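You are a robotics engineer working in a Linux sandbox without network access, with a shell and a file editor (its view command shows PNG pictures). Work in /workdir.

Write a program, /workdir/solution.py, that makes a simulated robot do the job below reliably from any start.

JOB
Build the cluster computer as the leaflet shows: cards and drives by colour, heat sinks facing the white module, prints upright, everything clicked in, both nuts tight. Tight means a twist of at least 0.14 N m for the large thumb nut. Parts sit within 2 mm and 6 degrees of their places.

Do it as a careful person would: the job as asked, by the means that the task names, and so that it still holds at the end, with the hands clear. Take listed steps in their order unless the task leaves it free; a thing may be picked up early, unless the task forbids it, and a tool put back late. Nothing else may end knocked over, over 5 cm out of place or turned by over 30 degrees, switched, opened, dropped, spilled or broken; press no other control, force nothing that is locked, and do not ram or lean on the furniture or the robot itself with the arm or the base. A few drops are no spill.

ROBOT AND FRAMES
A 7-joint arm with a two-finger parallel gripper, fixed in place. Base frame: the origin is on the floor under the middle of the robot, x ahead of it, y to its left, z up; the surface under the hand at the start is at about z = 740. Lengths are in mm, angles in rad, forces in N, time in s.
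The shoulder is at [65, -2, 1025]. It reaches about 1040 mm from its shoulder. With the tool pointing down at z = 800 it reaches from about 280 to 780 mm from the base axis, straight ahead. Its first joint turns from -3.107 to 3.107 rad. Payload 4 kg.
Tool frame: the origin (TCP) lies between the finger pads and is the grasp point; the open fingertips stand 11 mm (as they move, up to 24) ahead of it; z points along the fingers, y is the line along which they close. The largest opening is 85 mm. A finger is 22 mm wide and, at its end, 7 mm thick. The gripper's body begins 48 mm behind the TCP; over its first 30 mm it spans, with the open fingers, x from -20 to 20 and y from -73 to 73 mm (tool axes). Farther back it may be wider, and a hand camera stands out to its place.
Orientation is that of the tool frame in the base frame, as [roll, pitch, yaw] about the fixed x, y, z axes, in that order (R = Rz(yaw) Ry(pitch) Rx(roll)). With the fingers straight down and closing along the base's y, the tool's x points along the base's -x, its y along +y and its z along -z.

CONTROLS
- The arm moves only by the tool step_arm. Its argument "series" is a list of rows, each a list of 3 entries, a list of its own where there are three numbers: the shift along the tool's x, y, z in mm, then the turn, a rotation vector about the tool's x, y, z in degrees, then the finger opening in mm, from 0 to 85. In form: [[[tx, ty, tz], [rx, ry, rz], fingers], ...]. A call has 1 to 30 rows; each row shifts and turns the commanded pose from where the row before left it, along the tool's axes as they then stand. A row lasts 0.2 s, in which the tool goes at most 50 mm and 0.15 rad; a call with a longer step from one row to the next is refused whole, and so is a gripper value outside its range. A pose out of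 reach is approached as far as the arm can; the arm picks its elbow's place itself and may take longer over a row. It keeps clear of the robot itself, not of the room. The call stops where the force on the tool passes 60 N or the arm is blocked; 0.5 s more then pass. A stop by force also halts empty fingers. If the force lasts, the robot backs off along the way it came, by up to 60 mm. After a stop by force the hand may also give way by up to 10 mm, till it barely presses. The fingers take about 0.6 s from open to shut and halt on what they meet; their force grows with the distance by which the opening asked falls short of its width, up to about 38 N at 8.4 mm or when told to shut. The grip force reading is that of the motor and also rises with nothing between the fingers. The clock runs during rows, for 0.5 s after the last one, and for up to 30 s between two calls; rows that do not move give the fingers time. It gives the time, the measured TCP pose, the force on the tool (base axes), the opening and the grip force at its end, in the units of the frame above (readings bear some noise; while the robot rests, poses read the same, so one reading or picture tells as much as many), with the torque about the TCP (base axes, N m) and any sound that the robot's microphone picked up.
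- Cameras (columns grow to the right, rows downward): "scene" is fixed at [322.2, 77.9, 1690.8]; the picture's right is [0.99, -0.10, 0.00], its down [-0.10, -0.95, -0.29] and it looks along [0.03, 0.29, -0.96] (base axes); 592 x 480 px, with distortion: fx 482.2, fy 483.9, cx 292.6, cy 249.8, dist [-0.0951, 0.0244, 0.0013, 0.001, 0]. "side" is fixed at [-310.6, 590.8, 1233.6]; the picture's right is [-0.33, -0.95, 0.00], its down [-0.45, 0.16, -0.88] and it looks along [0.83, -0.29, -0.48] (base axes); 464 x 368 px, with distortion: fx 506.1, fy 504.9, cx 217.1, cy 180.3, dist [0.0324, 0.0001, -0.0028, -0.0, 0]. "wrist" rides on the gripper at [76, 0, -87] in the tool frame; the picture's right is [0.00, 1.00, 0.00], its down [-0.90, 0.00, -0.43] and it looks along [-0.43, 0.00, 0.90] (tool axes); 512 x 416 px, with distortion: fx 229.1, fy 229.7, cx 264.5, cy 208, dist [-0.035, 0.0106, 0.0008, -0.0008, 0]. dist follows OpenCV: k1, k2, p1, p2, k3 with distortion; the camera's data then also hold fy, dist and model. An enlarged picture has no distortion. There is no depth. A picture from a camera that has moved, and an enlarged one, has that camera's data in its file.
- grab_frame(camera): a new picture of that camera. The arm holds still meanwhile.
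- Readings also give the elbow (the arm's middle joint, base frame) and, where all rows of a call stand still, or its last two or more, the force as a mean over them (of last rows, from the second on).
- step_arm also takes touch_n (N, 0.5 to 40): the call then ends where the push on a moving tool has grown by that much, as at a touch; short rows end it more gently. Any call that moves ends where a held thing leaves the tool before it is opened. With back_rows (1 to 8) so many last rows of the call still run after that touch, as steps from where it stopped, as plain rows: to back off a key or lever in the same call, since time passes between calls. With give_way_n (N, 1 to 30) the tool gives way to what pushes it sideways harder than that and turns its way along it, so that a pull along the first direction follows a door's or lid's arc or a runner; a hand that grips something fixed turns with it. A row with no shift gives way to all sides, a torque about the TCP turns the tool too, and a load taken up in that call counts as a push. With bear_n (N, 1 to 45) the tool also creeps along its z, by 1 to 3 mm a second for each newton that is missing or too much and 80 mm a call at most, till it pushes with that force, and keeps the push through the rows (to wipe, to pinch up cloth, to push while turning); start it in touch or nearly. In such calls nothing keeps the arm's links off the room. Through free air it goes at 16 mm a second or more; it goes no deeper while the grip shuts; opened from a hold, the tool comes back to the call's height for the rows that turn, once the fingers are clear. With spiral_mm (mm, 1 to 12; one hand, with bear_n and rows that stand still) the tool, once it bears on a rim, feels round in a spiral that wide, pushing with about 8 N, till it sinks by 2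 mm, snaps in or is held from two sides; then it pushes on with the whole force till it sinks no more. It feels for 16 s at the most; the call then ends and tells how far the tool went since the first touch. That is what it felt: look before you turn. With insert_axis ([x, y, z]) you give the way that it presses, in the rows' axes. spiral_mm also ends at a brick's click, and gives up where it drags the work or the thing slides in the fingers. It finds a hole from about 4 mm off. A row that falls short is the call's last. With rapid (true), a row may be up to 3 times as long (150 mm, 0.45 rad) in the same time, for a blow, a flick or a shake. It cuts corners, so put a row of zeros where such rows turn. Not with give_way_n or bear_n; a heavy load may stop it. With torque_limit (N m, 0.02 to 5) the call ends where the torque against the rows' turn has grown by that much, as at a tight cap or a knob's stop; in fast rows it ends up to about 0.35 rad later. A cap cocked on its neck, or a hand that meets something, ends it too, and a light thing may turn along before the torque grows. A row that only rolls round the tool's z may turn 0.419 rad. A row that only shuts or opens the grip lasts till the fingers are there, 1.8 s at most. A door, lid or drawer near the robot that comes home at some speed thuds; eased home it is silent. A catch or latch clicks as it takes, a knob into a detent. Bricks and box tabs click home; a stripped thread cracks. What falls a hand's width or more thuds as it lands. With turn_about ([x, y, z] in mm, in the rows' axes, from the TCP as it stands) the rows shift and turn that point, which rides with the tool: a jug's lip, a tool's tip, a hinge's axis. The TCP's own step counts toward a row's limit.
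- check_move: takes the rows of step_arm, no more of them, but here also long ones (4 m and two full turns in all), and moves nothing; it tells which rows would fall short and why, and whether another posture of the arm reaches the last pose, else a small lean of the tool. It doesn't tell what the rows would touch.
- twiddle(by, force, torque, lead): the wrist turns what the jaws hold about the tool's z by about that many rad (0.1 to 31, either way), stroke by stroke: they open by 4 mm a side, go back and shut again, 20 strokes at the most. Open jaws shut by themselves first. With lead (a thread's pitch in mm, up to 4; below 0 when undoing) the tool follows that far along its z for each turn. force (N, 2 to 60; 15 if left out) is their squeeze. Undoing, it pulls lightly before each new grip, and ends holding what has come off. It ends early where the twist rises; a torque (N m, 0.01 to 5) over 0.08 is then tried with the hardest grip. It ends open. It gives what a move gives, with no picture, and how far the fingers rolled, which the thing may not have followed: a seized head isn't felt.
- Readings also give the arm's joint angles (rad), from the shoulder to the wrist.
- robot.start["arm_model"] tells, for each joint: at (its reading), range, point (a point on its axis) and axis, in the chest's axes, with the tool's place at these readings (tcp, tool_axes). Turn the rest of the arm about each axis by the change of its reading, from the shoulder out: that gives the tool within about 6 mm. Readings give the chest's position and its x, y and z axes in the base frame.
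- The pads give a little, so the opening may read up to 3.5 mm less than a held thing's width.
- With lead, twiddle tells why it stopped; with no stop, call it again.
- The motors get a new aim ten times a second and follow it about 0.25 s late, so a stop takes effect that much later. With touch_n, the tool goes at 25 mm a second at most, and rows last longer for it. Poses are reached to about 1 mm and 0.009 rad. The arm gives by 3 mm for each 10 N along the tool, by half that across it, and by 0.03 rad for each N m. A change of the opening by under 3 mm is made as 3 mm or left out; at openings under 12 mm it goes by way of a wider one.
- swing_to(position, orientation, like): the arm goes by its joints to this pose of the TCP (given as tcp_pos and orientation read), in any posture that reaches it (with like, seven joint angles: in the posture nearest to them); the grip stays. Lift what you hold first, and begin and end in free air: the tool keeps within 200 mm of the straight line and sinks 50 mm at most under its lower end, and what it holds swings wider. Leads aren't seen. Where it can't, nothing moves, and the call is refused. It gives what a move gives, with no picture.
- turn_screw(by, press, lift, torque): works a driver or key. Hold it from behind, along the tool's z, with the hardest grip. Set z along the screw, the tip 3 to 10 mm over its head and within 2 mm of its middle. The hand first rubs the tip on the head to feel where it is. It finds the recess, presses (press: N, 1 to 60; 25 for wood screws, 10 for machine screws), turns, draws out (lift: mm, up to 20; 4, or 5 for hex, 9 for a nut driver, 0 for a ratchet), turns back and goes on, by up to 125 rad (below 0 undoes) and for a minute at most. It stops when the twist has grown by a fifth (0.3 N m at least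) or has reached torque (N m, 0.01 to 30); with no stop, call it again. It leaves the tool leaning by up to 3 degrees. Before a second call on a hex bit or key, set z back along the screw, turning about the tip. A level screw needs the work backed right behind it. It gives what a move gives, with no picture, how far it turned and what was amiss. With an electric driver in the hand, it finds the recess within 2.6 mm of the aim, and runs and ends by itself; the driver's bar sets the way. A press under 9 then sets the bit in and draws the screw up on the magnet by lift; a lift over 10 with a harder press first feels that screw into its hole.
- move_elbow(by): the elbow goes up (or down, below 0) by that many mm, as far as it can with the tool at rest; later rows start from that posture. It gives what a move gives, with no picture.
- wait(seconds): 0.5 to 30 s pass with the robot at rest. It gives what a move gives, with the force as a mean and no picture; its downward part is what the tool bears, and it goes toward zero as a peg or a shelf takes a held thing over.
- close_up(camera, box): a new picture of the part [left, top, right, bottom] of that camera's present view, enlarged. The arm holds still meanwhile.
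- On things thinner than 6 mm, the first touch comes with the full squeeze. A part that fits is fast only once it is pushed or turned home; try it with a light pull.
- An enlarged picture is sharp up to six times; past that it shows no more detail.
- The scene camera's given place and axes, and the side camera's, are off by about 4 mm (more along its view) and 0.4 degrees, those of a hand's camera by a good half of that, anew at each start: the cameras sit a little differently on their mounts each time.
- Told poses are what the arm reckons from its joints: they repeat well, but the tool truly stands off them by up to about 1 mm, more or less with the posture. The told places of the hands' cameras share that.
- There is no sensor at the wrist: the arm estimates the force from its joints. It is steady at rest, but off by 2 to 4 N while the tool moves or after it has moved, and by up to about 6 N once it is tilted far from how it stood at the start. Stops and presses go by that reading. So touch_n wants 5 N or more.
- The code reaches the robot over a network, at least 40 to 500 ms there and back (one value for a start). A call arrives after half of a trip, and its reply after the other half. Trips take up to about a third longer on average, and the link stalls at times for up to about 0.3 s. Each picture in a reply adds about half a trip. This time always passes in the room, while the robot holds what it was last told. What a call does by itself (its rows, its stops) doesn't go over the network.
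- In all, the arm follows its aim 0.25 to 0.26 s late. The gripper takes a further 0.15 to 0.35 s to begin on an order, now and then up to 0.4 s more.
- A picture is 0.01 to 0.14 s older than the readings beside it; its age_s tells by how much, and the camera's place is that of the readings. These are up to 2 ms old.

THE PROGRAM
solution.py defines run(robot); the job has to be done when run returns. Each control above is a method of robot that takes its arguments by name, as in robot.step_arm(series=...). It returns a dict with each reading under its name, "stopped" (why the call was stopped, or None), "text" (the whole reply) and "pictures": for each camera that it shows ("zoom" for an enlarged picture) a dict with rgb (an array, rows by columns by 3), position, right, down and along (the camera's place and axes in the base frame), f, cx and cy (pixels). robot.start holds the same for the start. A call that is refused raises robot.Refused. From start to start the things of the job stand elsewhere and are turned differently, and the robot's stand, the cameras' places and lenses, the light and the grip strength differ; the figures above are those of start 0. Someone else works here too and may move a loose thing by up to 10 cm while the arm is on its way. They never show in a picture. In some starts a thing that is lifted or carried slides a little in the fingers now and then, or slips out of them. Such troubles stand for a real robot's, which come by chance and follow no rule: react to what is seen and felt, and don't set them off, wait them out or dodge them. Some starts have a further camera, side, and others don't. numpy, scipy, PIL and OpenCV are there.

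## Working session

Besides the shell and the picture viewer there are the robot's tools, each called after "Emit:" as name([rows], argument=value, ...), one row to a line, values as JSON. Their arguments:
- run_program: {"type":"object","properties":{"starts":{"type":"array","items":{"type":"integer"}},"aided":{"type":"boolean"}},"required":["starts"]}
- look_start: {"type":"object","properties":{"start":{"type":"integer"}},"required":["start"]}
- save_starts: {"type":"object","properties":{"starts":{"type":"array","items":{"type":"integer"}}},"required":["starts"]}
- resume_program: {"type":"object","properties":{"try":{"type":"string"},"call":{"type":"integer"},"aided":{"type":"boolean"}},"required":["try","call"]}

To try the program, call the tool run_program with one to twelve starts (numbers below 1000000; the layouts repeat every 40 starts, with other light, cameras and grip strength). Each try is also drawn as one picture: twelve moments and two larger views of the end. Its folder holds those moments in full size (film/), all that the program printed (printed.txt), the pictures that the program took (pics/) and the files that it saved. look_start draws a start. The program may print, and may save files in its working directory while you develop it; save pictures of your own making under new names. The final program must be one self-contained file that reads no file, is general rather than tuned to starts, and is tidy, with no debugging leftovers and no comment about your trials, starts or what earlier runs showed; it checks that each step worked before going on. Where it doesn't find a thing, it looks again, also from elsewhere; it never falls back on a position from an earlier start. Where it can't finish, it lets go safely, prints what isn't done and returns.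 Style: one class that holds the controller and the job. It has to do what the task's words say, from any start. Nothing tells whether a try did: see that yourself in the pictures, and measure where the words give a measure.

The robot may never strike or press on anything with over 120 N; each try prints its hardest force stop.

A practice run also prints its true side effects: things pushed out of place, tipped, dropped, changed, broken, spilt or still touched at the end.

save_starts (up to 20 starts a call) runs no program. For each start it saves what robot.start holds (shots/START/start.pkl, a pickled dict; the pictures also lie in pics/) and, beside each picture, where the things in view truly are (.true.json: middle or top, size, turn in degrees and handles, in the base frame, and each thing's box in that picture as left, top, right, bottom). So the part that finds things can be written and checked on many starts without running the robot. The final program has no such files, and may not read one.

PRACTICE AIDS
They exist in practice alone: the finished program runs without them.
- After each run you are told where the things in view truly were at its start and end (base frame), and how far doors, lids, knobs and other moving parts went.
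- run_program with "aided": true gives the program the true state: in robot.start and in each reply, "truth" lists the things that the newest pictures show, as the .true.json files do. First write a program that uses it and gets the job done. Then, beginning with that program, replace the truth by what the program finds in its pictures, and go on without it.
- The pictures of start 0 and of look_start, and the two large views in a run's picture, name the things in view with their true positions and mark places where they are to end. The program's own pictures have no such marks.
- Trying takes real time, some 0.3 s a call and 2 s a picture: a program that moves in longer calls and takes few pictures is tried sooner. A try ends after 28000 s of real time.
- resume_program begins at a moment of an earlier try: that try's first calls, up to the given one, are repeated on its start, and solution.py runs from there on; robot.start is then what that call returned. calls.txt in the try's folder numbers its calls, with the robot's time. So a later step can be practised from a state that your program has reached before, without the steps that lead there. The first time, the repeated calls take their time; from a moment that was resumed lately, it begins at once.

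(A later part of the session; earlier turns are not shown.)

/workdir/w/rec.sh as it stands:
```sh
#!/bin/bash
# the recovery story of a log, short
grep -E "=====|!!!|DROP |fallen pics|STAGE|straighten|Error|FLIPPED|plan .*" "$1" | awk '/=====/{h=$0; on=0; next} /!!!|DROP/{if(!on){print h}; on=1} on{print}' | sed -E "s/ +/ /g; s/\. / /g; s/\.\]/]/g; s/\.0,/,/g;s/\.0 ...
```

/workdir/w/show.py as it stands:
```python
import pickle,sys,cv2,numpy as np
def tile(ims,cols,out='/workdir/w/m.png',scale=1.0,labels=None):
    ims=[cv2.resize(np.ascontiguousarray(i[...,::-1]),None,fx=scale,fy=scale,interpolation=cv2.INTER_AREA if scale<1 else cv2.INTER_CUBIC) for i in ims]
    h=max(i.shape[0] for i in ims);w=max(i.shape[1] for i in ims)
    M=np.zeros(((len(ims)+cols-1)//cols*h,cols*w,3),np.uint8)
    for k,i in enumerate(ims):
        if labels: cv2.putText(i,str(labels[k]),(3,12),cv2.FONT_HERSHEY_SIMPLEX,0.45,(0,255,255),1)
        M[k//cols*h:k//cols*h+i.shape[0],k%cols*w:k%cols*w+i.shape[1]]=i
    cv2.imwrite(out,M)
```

```bash
cd /workdir; for s in 3007 3019 3021 3024 3028 3030; do echo "#### $s"; w/rec.sh runs/032_start$s/log.txt 150 | awk '/no room/{c++} /=====/{c=0} c<2 || /GAVE|plan|not where|nowhere|met some/'; done
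```

```text
#### 3007
===== 4 guide
DROP guide row 1
!!! #56 guide: DROPPED
  60-67 0.80 (0.74/0.98) [358 632 761] up [-0 0 1] TRUE [([358, 632, 760], 0, -59
  69-73 0.81 (0.75/0.93) [358 632 760] up [-0 -0 1] TRUE [([358, 632, 760], 0, -59
 plan 12 [ 0 0 48.2] cost 0.00 [ 1.13 698.97 788.19 -0 -0 0.98] along [ 0 -0 -1] 
===== 13 nut
DROP nut row 3
!!! #179 nut: DROPPED
  183-190 0.71 (0.71/0.96) [419 506 748] up [ 0.02 0.06 -1 ] TRUE []
  192-196 0.86 (0.80/0.98) [419 506 746] up [0 0 1] TRUE []
 plan 20 [ 0 0 26.53] cost 0.00 [ 0.95 620.35 766.51 -0 0 1.97] along [ 0 -0 -1] 
===== 14 nut
DROP nut row 2
!!! #220 nut: DROPPED
  224-231 0.79 (0.79/0.93) [565 471 744] up [ 0.04 -0.13 0.99] TRUE []
  233-237 0.83 (0.77/0.97) [565 471 746] up [ 0 0 -1] TRUE []
 plan 20 [ 14.87 -0 -11.87] cost 0.50 [ 0.47 527.11 763.76 0.64 -0.46 0.95] along [-0.71 0 0.71] STAGE [146 465 749] up [1 0 0] lean 45
  270-274 0.84 (0.78/0.98) [147 465 750] up [1 0 0] TRUE []
 plan 20 [12.02 0 26.31] cost 2.00 [ 0.74 332.5 762 1.03 -0.17 1.41] along [-0.5 -0 -0.87] 
===== 17 yellow drive
DROP yellow drive row 2
!!! #302 yellow drive: DROPPED
  306-313 0.66 (0.66/0.85) [471 250 749] up [-0.18 -0.98 -0.07] TRUE [([469, 252, 748], 90, -75)]
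  315-319 0.75 (0.69/0.95) [468 251 748] up [-0 1 0] TRUE [([469, 252, 748], 90, -75)]
 plan 8 [ 0 16.22 36.61] cost 2.50 [ 0.47 691.39 764.71 0.13 0.69 -0.19] along [-0 -0.77 -0.64] 
!!! #341 yellow drive: it is not where it was seen
  345-352 0.54 (0.56/0.82) [313 449 820] up [-0.63 0.02 0.78] TRUE [([469, 252, 748], 90, -75)]
  354-358 0.37 (0.45/0.70) [331 441 845] up [-0.91 -0.13 0.4 ] TRUE [([469, 252, 748], 90, -75)]
  361-365 0.14 (0.40/0.12) [325 409 783] up [ 0.01 -0.21 0.98] TRUE [([469, 252, 748], 90, -75)]
  368-372 0.23 (0.27/0.73) [463 315 842] up [ 0.91 -0.18 0.38] TRUE [([469, 252, 748], 90, -75)]
  375-379 0.66 (0.62/0.93) [470 252 748] up [ 0 1 -0] TRUE [([469, 252, 748], 90, -75)]
!!! #379 yellow drive: the hand has no room to take it
  383-390 0.73 (0.68/0.95) [468 252 748] up [0 1 0] TRUE [([469, 252, 748], 90, -75)]
  392-396 0.76 (0.71/0.95) [467 252 748] up [-0 1 0] TRUE [([469, 252, 748], 90, -75)]
 plan 8 [ 0 16.22 36.61] cost 4.50 [ 0.47 691.2 764.71 0.13 0.69 -0.19] along [-0 -0.77 -0.64] 
!!! #418 yellow drive: it is not where it was seen
  422-429 0.49 (0.53/0.79) [312 450 820] up [-0.81 0.2 -0.55] TRUE [([469, 252, 748], 90, -75)]
  431-435 0.34 (0.42/0.69) [333 439 844] up [ 0.97 -0.04 -0.22] TRUE [([469, 252, 748], 90, -75)]
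  438-442 0.27 (0.39/0.59) [333 442 846] up [ 0.95 0.3 -0.02] TRUE [([469, 252, 748], 90, -75)]
  445-449 0.23 (0.27/0.73) [462 314 841] up [0.92 0.2 0.33] TRUE [([469, 252, 748], 90, -75)]
  451-467 0.59 (0.59/0.88) [124 608 749] up [ 0.77 -0.39 0.51] TRUE [([469, 252, 748], 90, -75)]
  469-473 0.35 (0.40/0.70) [119 605 744] up [ 1 -0 -0] TRUE [([469, 252, 748], 90, -75)]
  476-480 0.41 (0.48/0.73) [331 441 846] up [-0.86 0.09 0.5 ] TRUE [([469, 252, 748], 90, -75)]
  483-487 0.24 (0.28/0.72) [464 314 843] up [-0.9 0.05 0.44] TRUE [([469, 252, 748], 90, -75)]
!!! #487 yellow drive: it is nowhere to be seen
  517-524 0.53 (0.53/1.00) [292 469 799] up [-0.52 -0.42 -0.74] TRUE [([469, 252, 748], 90, -75)]
  526-530 0.44 (0.44/0.89) [334 435 843] up [0.93 0.37 0.01] TRUE [([469, 252, 748], 90, -75)]
  533-537 0.36 (0.46/0.67) [331 440 845] up [ 0.93 -0.2 0.29] TRUE [([469, 252, 748], 90, -75)]
  540-544 0.79 (0.73/0.95) [468 252 748] up [-0 1 0] TRUE [([469, 252, 748], 90, -75)]
 plan 8 [ 0 16.22 36.61] cost 4.50 [ 0.46 690.94 764.71 0.14 0.68 -0.2 ] along [-0 -0.77 -0.64] 
!!! #548 yellow drive: it is not where it was seen
  552-559 0.56 (0.56/1.00) [291 468 795] up [0.54 0.23 0.81] TRUE [([469, 252, 748], 90, -75)]
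  561-565 0.47 (0.50/0.80) [334 439 842] up [-0.93 0.24 0.29] TRUE [([469, 252, 748], 90, -75)]
  568-572 0.41 (0.50/0.69) [331 441 845] up [ 0.91 -0.26 0.32] TRUE [([469, 252, 748], 90, -75)]
  575-579 0.31 (0.36/0.72) [465 314 845] up [-0.81 -0.34 0.48] TRUE [([469, 252, 748], 90, -75)]
  582-586 0.73 (0.68/0.95) [468 251 748] up [-0 1 0] TRUE [([469, 252, 748], 90, -75)]
 plan 8 [ 0 16.22 36.61] cost 6.50 [ 0.47 691.42 764.71 0.13 0.69 -0.19] along [-0 -0.77 -0.64] 
!!! #608 yellow drive: it is not where it was seen
  612-619 0.55 (0.55/0.89) [286 474 794] up [ 0.48 -0.3 -0.82] TRUE [([469, 252, 748], 90, -75)]
  621-625 0.30 (0.38/0.67) [330 436 845] up [ 0.9 0.29 -0.31] TRUE [([469, 252, 748], 90, -75)]
  628-632 0.35 (0.45/0.66) [331 440 845] up [ 0.93 -0.21 0.3 ] TRUE [([469, 252, 748], 90, -75)]
  635-639 0.63 (0.59/0.92) [471 252 748] up [0 1 0] TRUE [([469, 252, 748], 90, -75)]
  641-645 0.25 (0.33/0.64) [466 316 842] up [ 0.97 -0.13 0.21] TRUE [([469, 252, 748], 90, -75)]
!!! #740 yellow drive: it is nowhere to be seen
 plan 8 [ 0 16.22 36.61] cost 8.50 [ 0.47 691.34 764.71 0.13 0.69 -0.19] along [-0 -0.77 -0.64] 
!!! #848 yellow drive: it is not where it was seen
 plan 8 [ 0 16.22 36.61] cost 10.50 [ 0.47 691.34 764.71 0.13 0.69 -0.19] along [-0 -0.77 -0.64] 
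!!! #971 yellow drive: it is not where it was seen
!!! #973 GAVE UP the yellow drive could not be built in
#### 3019
===== 4 guide
DROP guide row 1
!!! #56 guide: DROPPED
  60-67 0.73 (0.73/0.99) [214 621 747] up [-0 -0.99 -0.15] TRUE [([215, 621, 746], 90, -56
  69-73 0.74 (0.69/0.99) [215 621 746] up [-0 -1 0] TRUE [([215, 621, 746], 90, -56
!!! #91 guide: the hand has no room to take it
  95-102 0.74 (0.69/0.99) [216 622 746] up [ 0 -1 -0] TRUE [([215, 621, 746], 90, -56
  104-108 0.75 (0.69/0.98) [215 621 746] up [-0 -1 0] TRUE [([215, 621, 746], 90, -56
!!! #214 GAVE UP the guide could not be built in
===== 13 nut
DROP nut row 1
!!! #308 nut: DROPPED
  312-319 0.78 (0.78/0.94) [385 517 743] up [0.07 0 1 ] TRUE []
  321-325 0.87 (0.81/0.96) [384 517 746] up [ 0 0 -1] TRUE []
 plan 20 [ 14.87 -0 -11.87] cost 0.50 [ 1.32 724.13 763.75 -0.62 0.48 0.91] along [-0.71 0 0.71] STAGE [ 62 519 749] up [1 0 0] lean 45
!!! #347 nut: it is not where it was seen
  351-358 0.84 (0.78/0.97) [452 563 746] up [ 0 -0 1] TRUE []
  360-364 0.86 (0.79/0.96) [452 563 746] up [ 0 0 -1] TRUE []
 plan 20 [ 14.87 -0 -11.87] cost 0.50 [ 1.3 704.62 763.75 -0.76 0.19 1.32] along [-0.71 0 0.71] STAGE [ 62 519 749] up [1 0 0] lean 45
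  379-383 0.88 (0.81/0.99) [ 62 519 750] up [ 1 -0 0] TRUE []
 plan 20 [12.02 0 26.31] cost 2.00 [ 1 370.34 762 1.02 -0.24 1.34] along [-0.5 -0 -0.87] 
===== 14 nut
DROP nut row 2
!!! #409 nut: DROPPED
  413-420 0.77 (0.71/0.97) [538 482 750] up [ 1 -0 0] TRUE []
  422-426 0.89 (0.83/0.99) [539 484 750] up [ 1 -0 -0] TRUE []
 plan 20 [15.15 0 23.83] cost 3.00 [ 0.67 524.56 765.12 0.26 -0.46 0.51] along [-0.87 -0 -0.5 ] 
===== 17 yellow drive
DROP yellow drive row 3
!!! #475 yellow drive: DROPPED
  479-486 0.76 (0.71/0.96) [556 379 744] up [ 1 0 -0] TRUE [([557, 379, 744], 90, -130)]
  488-492 0.74 (0.68/0.94) [556 380 744] up [ 1 -0 -0] TRUE [([557, 379, 744], 90, -130)]
 plan 17 [21.13 -0 31 ] cost 0.50 [ 0.64 632.83 765.1 0 0 2.2 ] along [-1 0 0] STAGE [242 364 743] up [ 1 -0 -0] lean 0
  524-528 0.81 (0.75/0.94) [242 365 744] up [1 0 0] TRUE [([242, 364, 744], 90, 108
 plan 17 [18.14 0 36.7 ] cost 3.00 [ 0.38 288.91 762.11 0.96 -0.05 1.52] along [-0.57 -0 -0.82] 
#### 3021
===== 3 guide
DROP guide row 3
!!! #58 guide: DROPPED
  62-69 0.77 (0.77/0.85) [806 349 761] up [ 0 0.57 -0.82] TRUE [([804, 349, 760], 145, 74
  71-75 0.76 (0.76/0.91) [805 349 761] up [ 0 0.57 -0.82] TRUE [([804, 349, 760], 145, 74
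!!! #93 guide: the hand has no room to take it
  97-104 0.76 (0.76/0.84) [806 349 761] up [ 0 0.57 -0.82] TRUE [([804, 349, 760], 145, 74
  106-110 0.76 (0.76/0.90) [805 349 761] up [ 0 0.57 -0.82] TRUE [([804, 349, 760], 145, 74
!!! #240 GAVE UP the guide could not be built in
===== 13 nut
DROP nut row 3
!!! #325 nut: DROPPED
  329-336 0.78 (0.78/0.95) [706 214 746] up [0.08 0.05 1 ] TRUE []
  338-342 0.89 (0.82/0.98) [706 214 746] up [0 0 1] TRUE []
 plan 20 [ 0 0 26.53] cost 0.00 [ 0.32 680.17 766.56 0 -0 2.02] along [ 0 -0 -1] 
!!! #345 nut: the fingers met something beside it
 plan 20 [ 0 0 26.53] cost 0.00 [ 0.32 680.62 766.52 0 -0 1.5 ] along [ 0 -0 -1] 
!!! #350 nut: the fingers met something beside it
  354-361 0.78 (0.78/0.96) [706 214 746] up [ 0.1 -0 0.99] TRUE []
  363-367 0.88 (0.82/0.98) [706 213 746] up [0 0 1] TRUE []
 plan 20 [-0 -0 26.53] cost 0.00 [ 0.32 680.22 766.56 0 -0 0.86] along [ 0 0 -1] 
!!! #370 nut: the fingers met something beside it
 plan 20 [-0 -0 26.53] cost 0.00 [ 0.32 679.98 766.48 0 -0 0.33] along [ 0 0 -1] 
!!! #375 nut: the fingers met something beside it
 plan 20 [-0 -0 26.53] cost 0.00 [ 0.32 679.59 766.42 0 -0 -0.19] along [ 0 0 -1] 
===== 14 nut
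DROP nut row 5
!!! #401 nut: DROPPED
  405-412 0.74 (0.74/0.98) [598 130 754] up [ 0.17 -0 0.99] TRUE []
  414-418 0.79 (0.79/0.93) [598 129 756] up [ 0.04 -0.01 -1 ] TRUE []
!!! #436 nut: the hand has no room to take it
  440-447 0.75 (0.75/0.98) [598 130 753] up [ 0.01 -0.05 1 ] TRUE []
  449-453 0.80 (0.80/0.93) [598 129 756] up [ 0.02 -0 -1 ] TRUE []
 plan 20 [ 15.15 -0 -13.83] cost 1.00 [ -0.16 693.76 776.14 0.79 0.68 2.31] along [-0.87 0 0.5 ] STAGE [425 173 745] up [-0 0 -1] lean 60
 plan 20 [ 14.87 -0 -11.87] cost 0.50 [ -0.17 347.6 763.8 0.78 0.06 1.65] along [-0.71 0 0.71] STAGE [425 173 750] up [ 1 -0 -0] lean 45
!!! #581 nut: it is not where it was seen
 plan 20 [ 14.87 -0 -11.87] cost 0.50 [ 0.02 435.09 763.8 0.68 0.4 2.1 ] along [-0.71 0 0.71] STAGE [425 173 750] up [ 1 -0 -0] lean 45
!!! #656 GAVE UP the nut could not be built in
===== 18 red drive
DROP red drive row 2
!!! #667 red drive: DROPPED
  671-678 0.68 (0.68/0.86) [591 -12 763] up [-0.84 -0.08 -0.54] TRUE [([590, -10, 761], 61, -84)]
  680-684 0.77 (0.77/0.92) [590 -10 762] up [ 0.87 -0.03 0.49] TRUE [([590, -10, 761], 61, -84)]
 plan 17 [17.06 0 37.06] cost 1.50 [ -0.2 534.01 786.46 0.28 0.03 1.81] along [-0.71 -0 -0.71] 
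#### 3024
===== 4 guide
DROP guide row 5
!!! #55 guide: DROPPED
  59-66 0.78 (0.72/1.00) [247 632 746] up [-0 1 -0] TRUE [([248, 632, 746], 90, -59
  68-72 0.76 (0.70/0.98) [248 632 746] up [ 0 1 -0] TRUE [([248, 632, 746], 90, -59
 plan 41 [-42.98 18.58 20.5 ] cost 0.50 [ 1.13 583.23 764.65 0.22 -0.14 0.99] along [ 0.26 -0.97 -0 ] STAGE [257 372 746] up [-0 1 0] lean 15
!!! #93 guide: the fingers met something beside it
 plan 41 [-42.98 18.58 20.5 ] cost 0.50 [ 1.12 583.71 764.72 0.22 -0.14 0.99] along [ 0.26 -0.97 -0 ] STAGE [257 372 746] up [-0 1 0] lean 15
!!! #98 guide: the fingers met something beside it
  102-109 0.82 (0.76/1.00) [248 632 746] up [-0 1 0] TRUE [([248, 632, 746], 90, -59
  111-115 0.77 (0.72/0.97) [248 632 746] up [ 0 1 -0] TRUE [([248, 632, 746], 90, -59
!!! #133 guide: the hand has no room to take it
  137-144 0.82 (0.76/1.00) [247 632 746] up [ 0 1 -0.01] TRUE [([248, 632, 746], 90, -59
  146-150 0.76 (0.70/0.98) [248 632 746] up [ 0 1 -0] TRUE [([248, 632, 746], 90, -59
!!! #238 GAVE UP the guide could not be built in
===== 13 nut
DROP nut row 3
!!! #333 nut: DROPPED
  337-344 0.64 (0.64/0.96) [417 585 749] up [ 0.35 -0.08 0.93] TRUE []
  346-350 0.88 (0.82/0.98) [418 585 746] up [-0 0 1] TRUE []
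 plan 20 [ 0 0 26.53] cost 0.00 [ 1.02 685.8 766.59 -0 -0 1.85] along [ 0 -0 -1] 
!!! #357 nut: it would not come up
===== 14 nut
DROP nut row 1
!!! #414 nut: DROPPED
  418-425 0.76 (0.71/0.95) [543 447 746] up [-0 0 1] TRUE []
  427-431 0.88 (0.82/0.98) [543 447 746] up [-0 0 1] TRUE []
 plan 20 [ 0 0 26.53] cost 0.00 [ 0.75 657.76 766.59 -0 -0 1.97] along [ 0 -0 -1] 
===== 16 green drive
DROP green drive row 3
!!! #457 green drive: DROPPED
  461-468 0.77 (0.71/0.96) [443 528 744] up [ 1 0 -0] TRUE [([443, 528, 744], 90, -76)]
  470-474 0.76 (0.70/0.93) [443 528 744] up [1 0 0] TRUE [([443, 528, 744], 90, -76)]
 plan 35 [19.96 -0 17.5 ] cost 1.00 [ 0.94 652.62 764.01 -0 0 -1.17] along [-1 0 0] STAGE [257 369 744] up [ 1 -0 0] lean 0
  506-510 0.75 (0.69/0.94) [257 370 744] up [1 0 0] TRUE [([257, 370, 744], 90, -73
 plan 17 [16.88 0 38.23] cost 3.00 [ 0.32 294.43 760.93 1.05 -0.03 1.54] along [-0.5 -0 -0.87] 
#### 3028
===== 0 backplane
!!! #36 backplane: it slipped out of the fingers
  40-47 0.69 (0.69/0.92) [-14 536 756] up [ 0.09 -0.04 1 ] TRUE [([-15, 537, 755], 6, -19)]
  49-53 0.69 (0.69/0.90) [-15 536 756] up [ 0.09 -0.03 1 ] TRUE [([-15, 537, 755], 6, -19)]
 plan 46 [ 0 0 25] cost 0.60 [ 1.75 564.54 774.16 -0.06 0.07 -2.08] along [ 0 -0 -1] 
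===== 3 guide
DROP guide row 5
!!! #83 guide: DROPPED
  87-94 0.77 (0.71/0.92) [203 671 761] up [-0 0 1] TRUE [([203, 671, 760], 0, 97
  96-100 0.82 (0.76/0.80) [203 670 761] up [-0 -0 1] TRUE [([203, 671, 760], 0, 97
 plan 12 [-18 -0 48.2] cost 0.45 [ 1.37 702.39 788.24 0 -0 0.31] along [ 0 0 -1] 
===== 13 nut
DROP nut row 5
!!! #208 nut: DROPPED
  214-221 0.82 (0.76/0.93) [411 612 746] up [ 0 -0 1] TRUE []
  223-227 0.88 (0.81/0.97) [410 613 746] up [-0 0 1] TRUE []
 plan 20 [ 0 0 26.53] cost 0.00 [ 1.05 705.53 766.52 -0 -0 2.7 ] along [ 0 -0 -1] 
===== 14 nut
DROP nut row 2
!!! #289 nut: DROPPED
  293-300 0.53 (0.49/0.88) [544 378 750] up [1 0 0] TRUE []
  303-307 0.36 (0.33/0.97) [583 401 750] up [ 1 0 -0] TRUE []
  309-313 0.51 (0.67/0.64) [281 470 836] up [0.97 0 0.24] TRUE []
  316-320 0.34 (0.34/0.95) [621 437 748] up [ 1 -0 0.04] TRUE []
  323-327 0.37 (0.34/0.97) [603 421 750] up [1 0 0] TRUE []
  329-345 0.75 (0.69/1.00) [463 266 750] up [ 1 -0 0] TRUE []
  347-351 0.86 (0.79/1.00) [464 268 750] up [ 1 -0 -0] TRUE []
 plan 20 [15.15 0 23.83] cost 3.00 [ 0.49 316.44 765.13 0.14 -0.5 0.28] along [-0.87 -0 -0.5 ] 
!!! #387 nut: it went beside its seat
===== 17 yellow drive
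DROP yellow drive row 3
!!! #416 yellow drive: DROPPED
  420-427 0.74 (0.69/0.93) [338 420 744] up [ 1 -0 -0] TRUE [([338, 421, 744], 90, -69)]
  429-433 0.70 (0.70/0.96) [338 420 745] up [ 1 -0.08 0.01] TRUE [([338, 421, 744], 90, -69)]
!!! #451 yellow drive: the hand has no room to take it
  455-462 0.73 (0.73/0.97) [338 420 744] up [-0.99 -0.01 0.12] TRUE [([338, 421, 744], 90, -69)]
  464-468 0.69 (0.69/0.96) [338 420 745] up [-1 0.08 0 ] TRUE [([338, 421, 744], 90, -69)]
!!! #576 GAVE UP the yellow drive could not be built in
#### 3030
===== 4 guide
DROP guide row 2
!!! #57 guide: DROPPED
  61-68 0.72 (0.67/0.99) [612 262 746] up [ 0 -1 0] TRUE [([612, 262, 746], 90, 60
  70-74 0.60 (0.56/0.99) [612 262 746] up [ 0 -1 -0] TRUE [([612, 262, 746], 90, 60
 plan 41 [ -9.01 -16.78 20.5 ] cost 0.60 [ 0.15 441.7 762.86 0.61 -0.49 0.89] along [ 0.71 0.71 -0 ] STAGE [648 -12 794] up [-1 -0 0] lean 45
  107-111 0.76 (0.70/1.00) [649 -12 794] up [ 1 -0 0] TRUE [([649, -13, 794], 90, 147
 plan 12 [52.2 -0 24 ] cost 0.00 [ -0.02 591.46 846.28 0 0 -2.35] along [-1 0 0] STAGE [648 -12 794] up [ 1 -0 0] lean 0
  127-131 0.75 (0.70/0.99) [648 -12 794] up [ 1 -0 0] TRUE [([648, -12, 794], 90, 12
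 plan 12 [12.1 -0 44.96] cost 1.00 [ -0.48 656.19 806.19 0.94 0.46 -1.11] along [-0.5 0 -0.87] 
===== 12 plate
!!! #227 plate: it would not go into its seat
===== 13 nut
DROP nut row 4
!!! #248 nut: DROPPED
  252-259 0.76 (0.76/0.98) [516 104 756] up [0.12 0.14 0.98] TRUE []
  261-265 0.78 (0.78/0.94) [516 105 756] up [ 0.02 -0 1 ] TRUE []
!!! #283 nut: the hand has no room to take it
  287-294 0.74 (0.74/0.98) [516 104 756] up [0.13 0.18 0.98] TRUE []
  296-300 0.78 (0.78/0.94) [516 106 756] up [-0.01 -0 1 ] TRUE []
!!! #410 GAVE UP the nut could not be built in
===== 14 nut
DROP nut row 1
!!! #419 nut: DROPPED
  423-430 0.75 (0.75/0.92) [604 -83 747] up [0.17 0.01 0.98] TRUE []
  432-436 0.83 (0.77/0.98) [603 -83 746] up [0 0 1] TRUE []
 plan 20 [ 0 0 26.53] cost 0.00 [ -0.15 549.47 766.59 -0 -0 0.54] along [ 0 -0 -1] 
===== 18 red drive
DROP red drive row 2
!!! #464 red drive: DROPPED
  468-475 0.78 (0.72/0.93) [454 -91 744] up [ 1 0 -0] TRUE [([454, -92, 744], 90, -29)]
  477-481 0.70 (0.65/0.93) [453 -92 744] up [1 0 0] TRUE [([454, -92, 744], 90, -29)]
 plan 35 [19.96 -0 17.5 ] cost 1.00 [ -0.23 404.03 764.02 -0 -0 1.3 ] along [-1 0 0] STAGE [637 -43 744] up [1 0 0] lean 0
!!! #502 red drive: the fingers met something beside it
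 plan 35 [19.96 -0 17.5 ] cost 1.00 [ -0.23 404.56 764 -0 -0 1.3 ] along [-1 0 0] STAGE [637 -43 744] up [1 0 0] lean 0
!!! #507 red drive: the fingers met something beside it
  511-518 0.77 (0.72/0.96) [456 -93 744] up [ 1 -0 0] TRUE [([454, -92, 744], 90, -29)]
  520-524 0.69 (0.64/0.93) [453 -92 744] up [1 0 0] TRUE [([454, -92, 744], 90, -29)]
 plan 35 [21.21 4.17 17.5 ] cost 1.50 [ -0.63 393.44 765.28 0.52 0.07 1.71] along [-0.87 -0.5 0 ] STAGE [ 645 -139 744] up [ 1 -0 0] lean 30
!!! #545 red drive: the fingers met something beside it
 plan 17 [22.7 -0 19.84] cost 1.00 [ -0.27 484.5 766.71 0.06 0.26 -0.22] along [-0.97 0 -0.26] STAGE [637 -43 744] up [1 0 0] lean 15
  564-568 0.67 (0.67/0.95) [637 -43 745] up [-0.97 0.26 -0.01] TRUE [([637, -43, 744], 90, 131
!!! #568 red drive: the hand has no room to take it
  572-579 0.77 (0.71/0.96) [637 -43 744] up [ 1 -0 -0] TRUE [([637, -43, 744], 90, 131)]
  581-585 0.68 (0.68/0.95) [637 -43 746] up [-0.97 0.25 -0.02] TRUE [([637, -43, 744], 90, 131)]
 plan 17 [18.14 0 36.7 ] cost 3.00 [ 0.39 430.46 762.2 -0.91 -0.31 -1.24] along [-0.57 -0 -0.82] 
```

```bash
cd /workdir; cat w/ov.py; cat w/tq5.py | head -50
```

```text
import sys,cv2,numpy as np,glob,pickle
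from show import tile
# ov.py size cols run:n,n,n ...
size=int(sys.argv[1]); ims=[];L=[]
for a in sys.argv[3:]:
    d,ns=a.split(':')
    for n in ns.split(','):
        raw=n.endswith('r'); n=int(n.rstrip('r')); im=None if raw else cv2.imread(f'/workdir/runs/{d}/ov/{n:03d}.jpg')
        im=np.clip(pickle.load(open(f'/workdir/runs/{d}/views/{n:03d}.pkl','rb'))['rgb']*1.25,0,255).astype(np.uint8) if im is None else im[...,::-1]
        s=size/max(im.shape[:2]); ims.append(cv2.resize(im,None,fx=s,fy=s,interpolation=cv2.INTER_AREA)); L.append(n)
tile(ims,int(sys.argv[2]),labels=L)
# replan from the last fallen result of a run
exec(open('/workdir/w/tq.py').read().split("if __name__")[0])
for a in sys.argv[1:]:
    run,k,n=a.split(':'); k=int(k); b=builder(run,'c'+n); p=b.parts[k]
    F=[e for e in pickle.load(open(f'/workdir/runs/{run}/fallen.pkl','rb')) if e['views'][-1]<=int(n) and e['starts']][-1]
    p.at=F['best']; p.upset=True; t0=time.time(); print(a,(inv(b.chassis)@p.at)[:3,3].round(),p.at[2,:3].round(1),*chain(b,p),f'{time.time()-t0:.0f}s',flush=True)
```

```bash
cd /workdir/w; python ov.py 330 5 032_start3005:195r 032_start3014:199r 032_start3030:263r 032_start3021:416r,340r,344r 032_start3009:72r 032_start3019:71r 032_start3021:73r 032_start3024:70r,92r 032_start3007:317r,341 032_start3028:431r 032_start3030:479r; cat tq.py
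```

```text
# offline planner statistics
import os,sys,time
exec(open('/workdir/w/dev.py').read())
exec(compile(open('/workdir/src/d_job.py').read(),'d','exec'))
from crops import views_of
def builder(run,k):
    b=Builder.__new__(Builder); d=pickle.load(open(f'/workdir/runs/{run}/state_{k}.pkl','rb')); b.parts=kit(); b.chassis_shape=chassis_shape()
    for p,q in zip(b.parts,d.pop('_parts')): vars(p).update(q)
    b.leaflets=[(leaflet_shape(130,3),a) for a in d.pop('_leaflets')]; vars(b).update(d); b.held=None; b.snags=[]; b.stage=None
    return b
def ground(run,b):
    V=views_of(run,range(12,30))
    for v in V: v.cover+=b.leaflets
    return ground_map(V,b.chassis[:3,3],b.surroundings())
def chain(b,p):
    out=[]; p.detours=b.rate_detours(p)
    for _ in range(6):
        try: b.plan(p)
        except Trouble: return out+['NONE']
        h=b.hold; s=f'{h.width}@{np.degrees(lean(p.at@h.grip)):.0f}({b.strain_on_mat(p.at@h.grip,h.width,h.gap)-2*lean(p.at@h.grip):.1f})'
        if b.stage is None: return out+[s+f'>seat{np.degrees(np.arccos(-h.tool[2,2])):.0f}({b.strain_at_seat(p,h.tool,h.width):.1f})']
        out.append(s+f'>{np.degrees(lean(b.stage@h.tool)):.0f}'); p.at=raised(b.stage,0.5)
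    return out+['LOOP']
if __name__=='__main__':
  rng=np.random.default_rng(1)
  for run in sys.argv[2:]:
    for k in eval(sys.argv[1]):
        if not os.path.exists(f'/workdir/runs/{run}/state_{k}.pkl'): continue
        b=builder(run,k); p=b.parts[k]; home=p.at; p.at=None; b.ground=ground(run,b); p.pivots=False; p.upset=True
        if home is None: continue
        for _ in range(200):
            up=p.ups[rng.integers(len(p.ups))]; at=resting(p,pose(home[:3,3]+np.r_[rng.normal(0,35,2),0],rng.uniform(0,6.28)*Z),up,b.table)
            if clearance(p.shape,at,b.surroundings())>1 and crowding(b.ground,apply(at,p.shape.skin[::4]))<12*len(p.shape.skin[::4]): break
        p.at=at; t0=time.time(); print(run[-3:],k,p.name,np.round(up,1),*chain(b,p),f'{time.time()-t0:.0f}s',flush=True)
```

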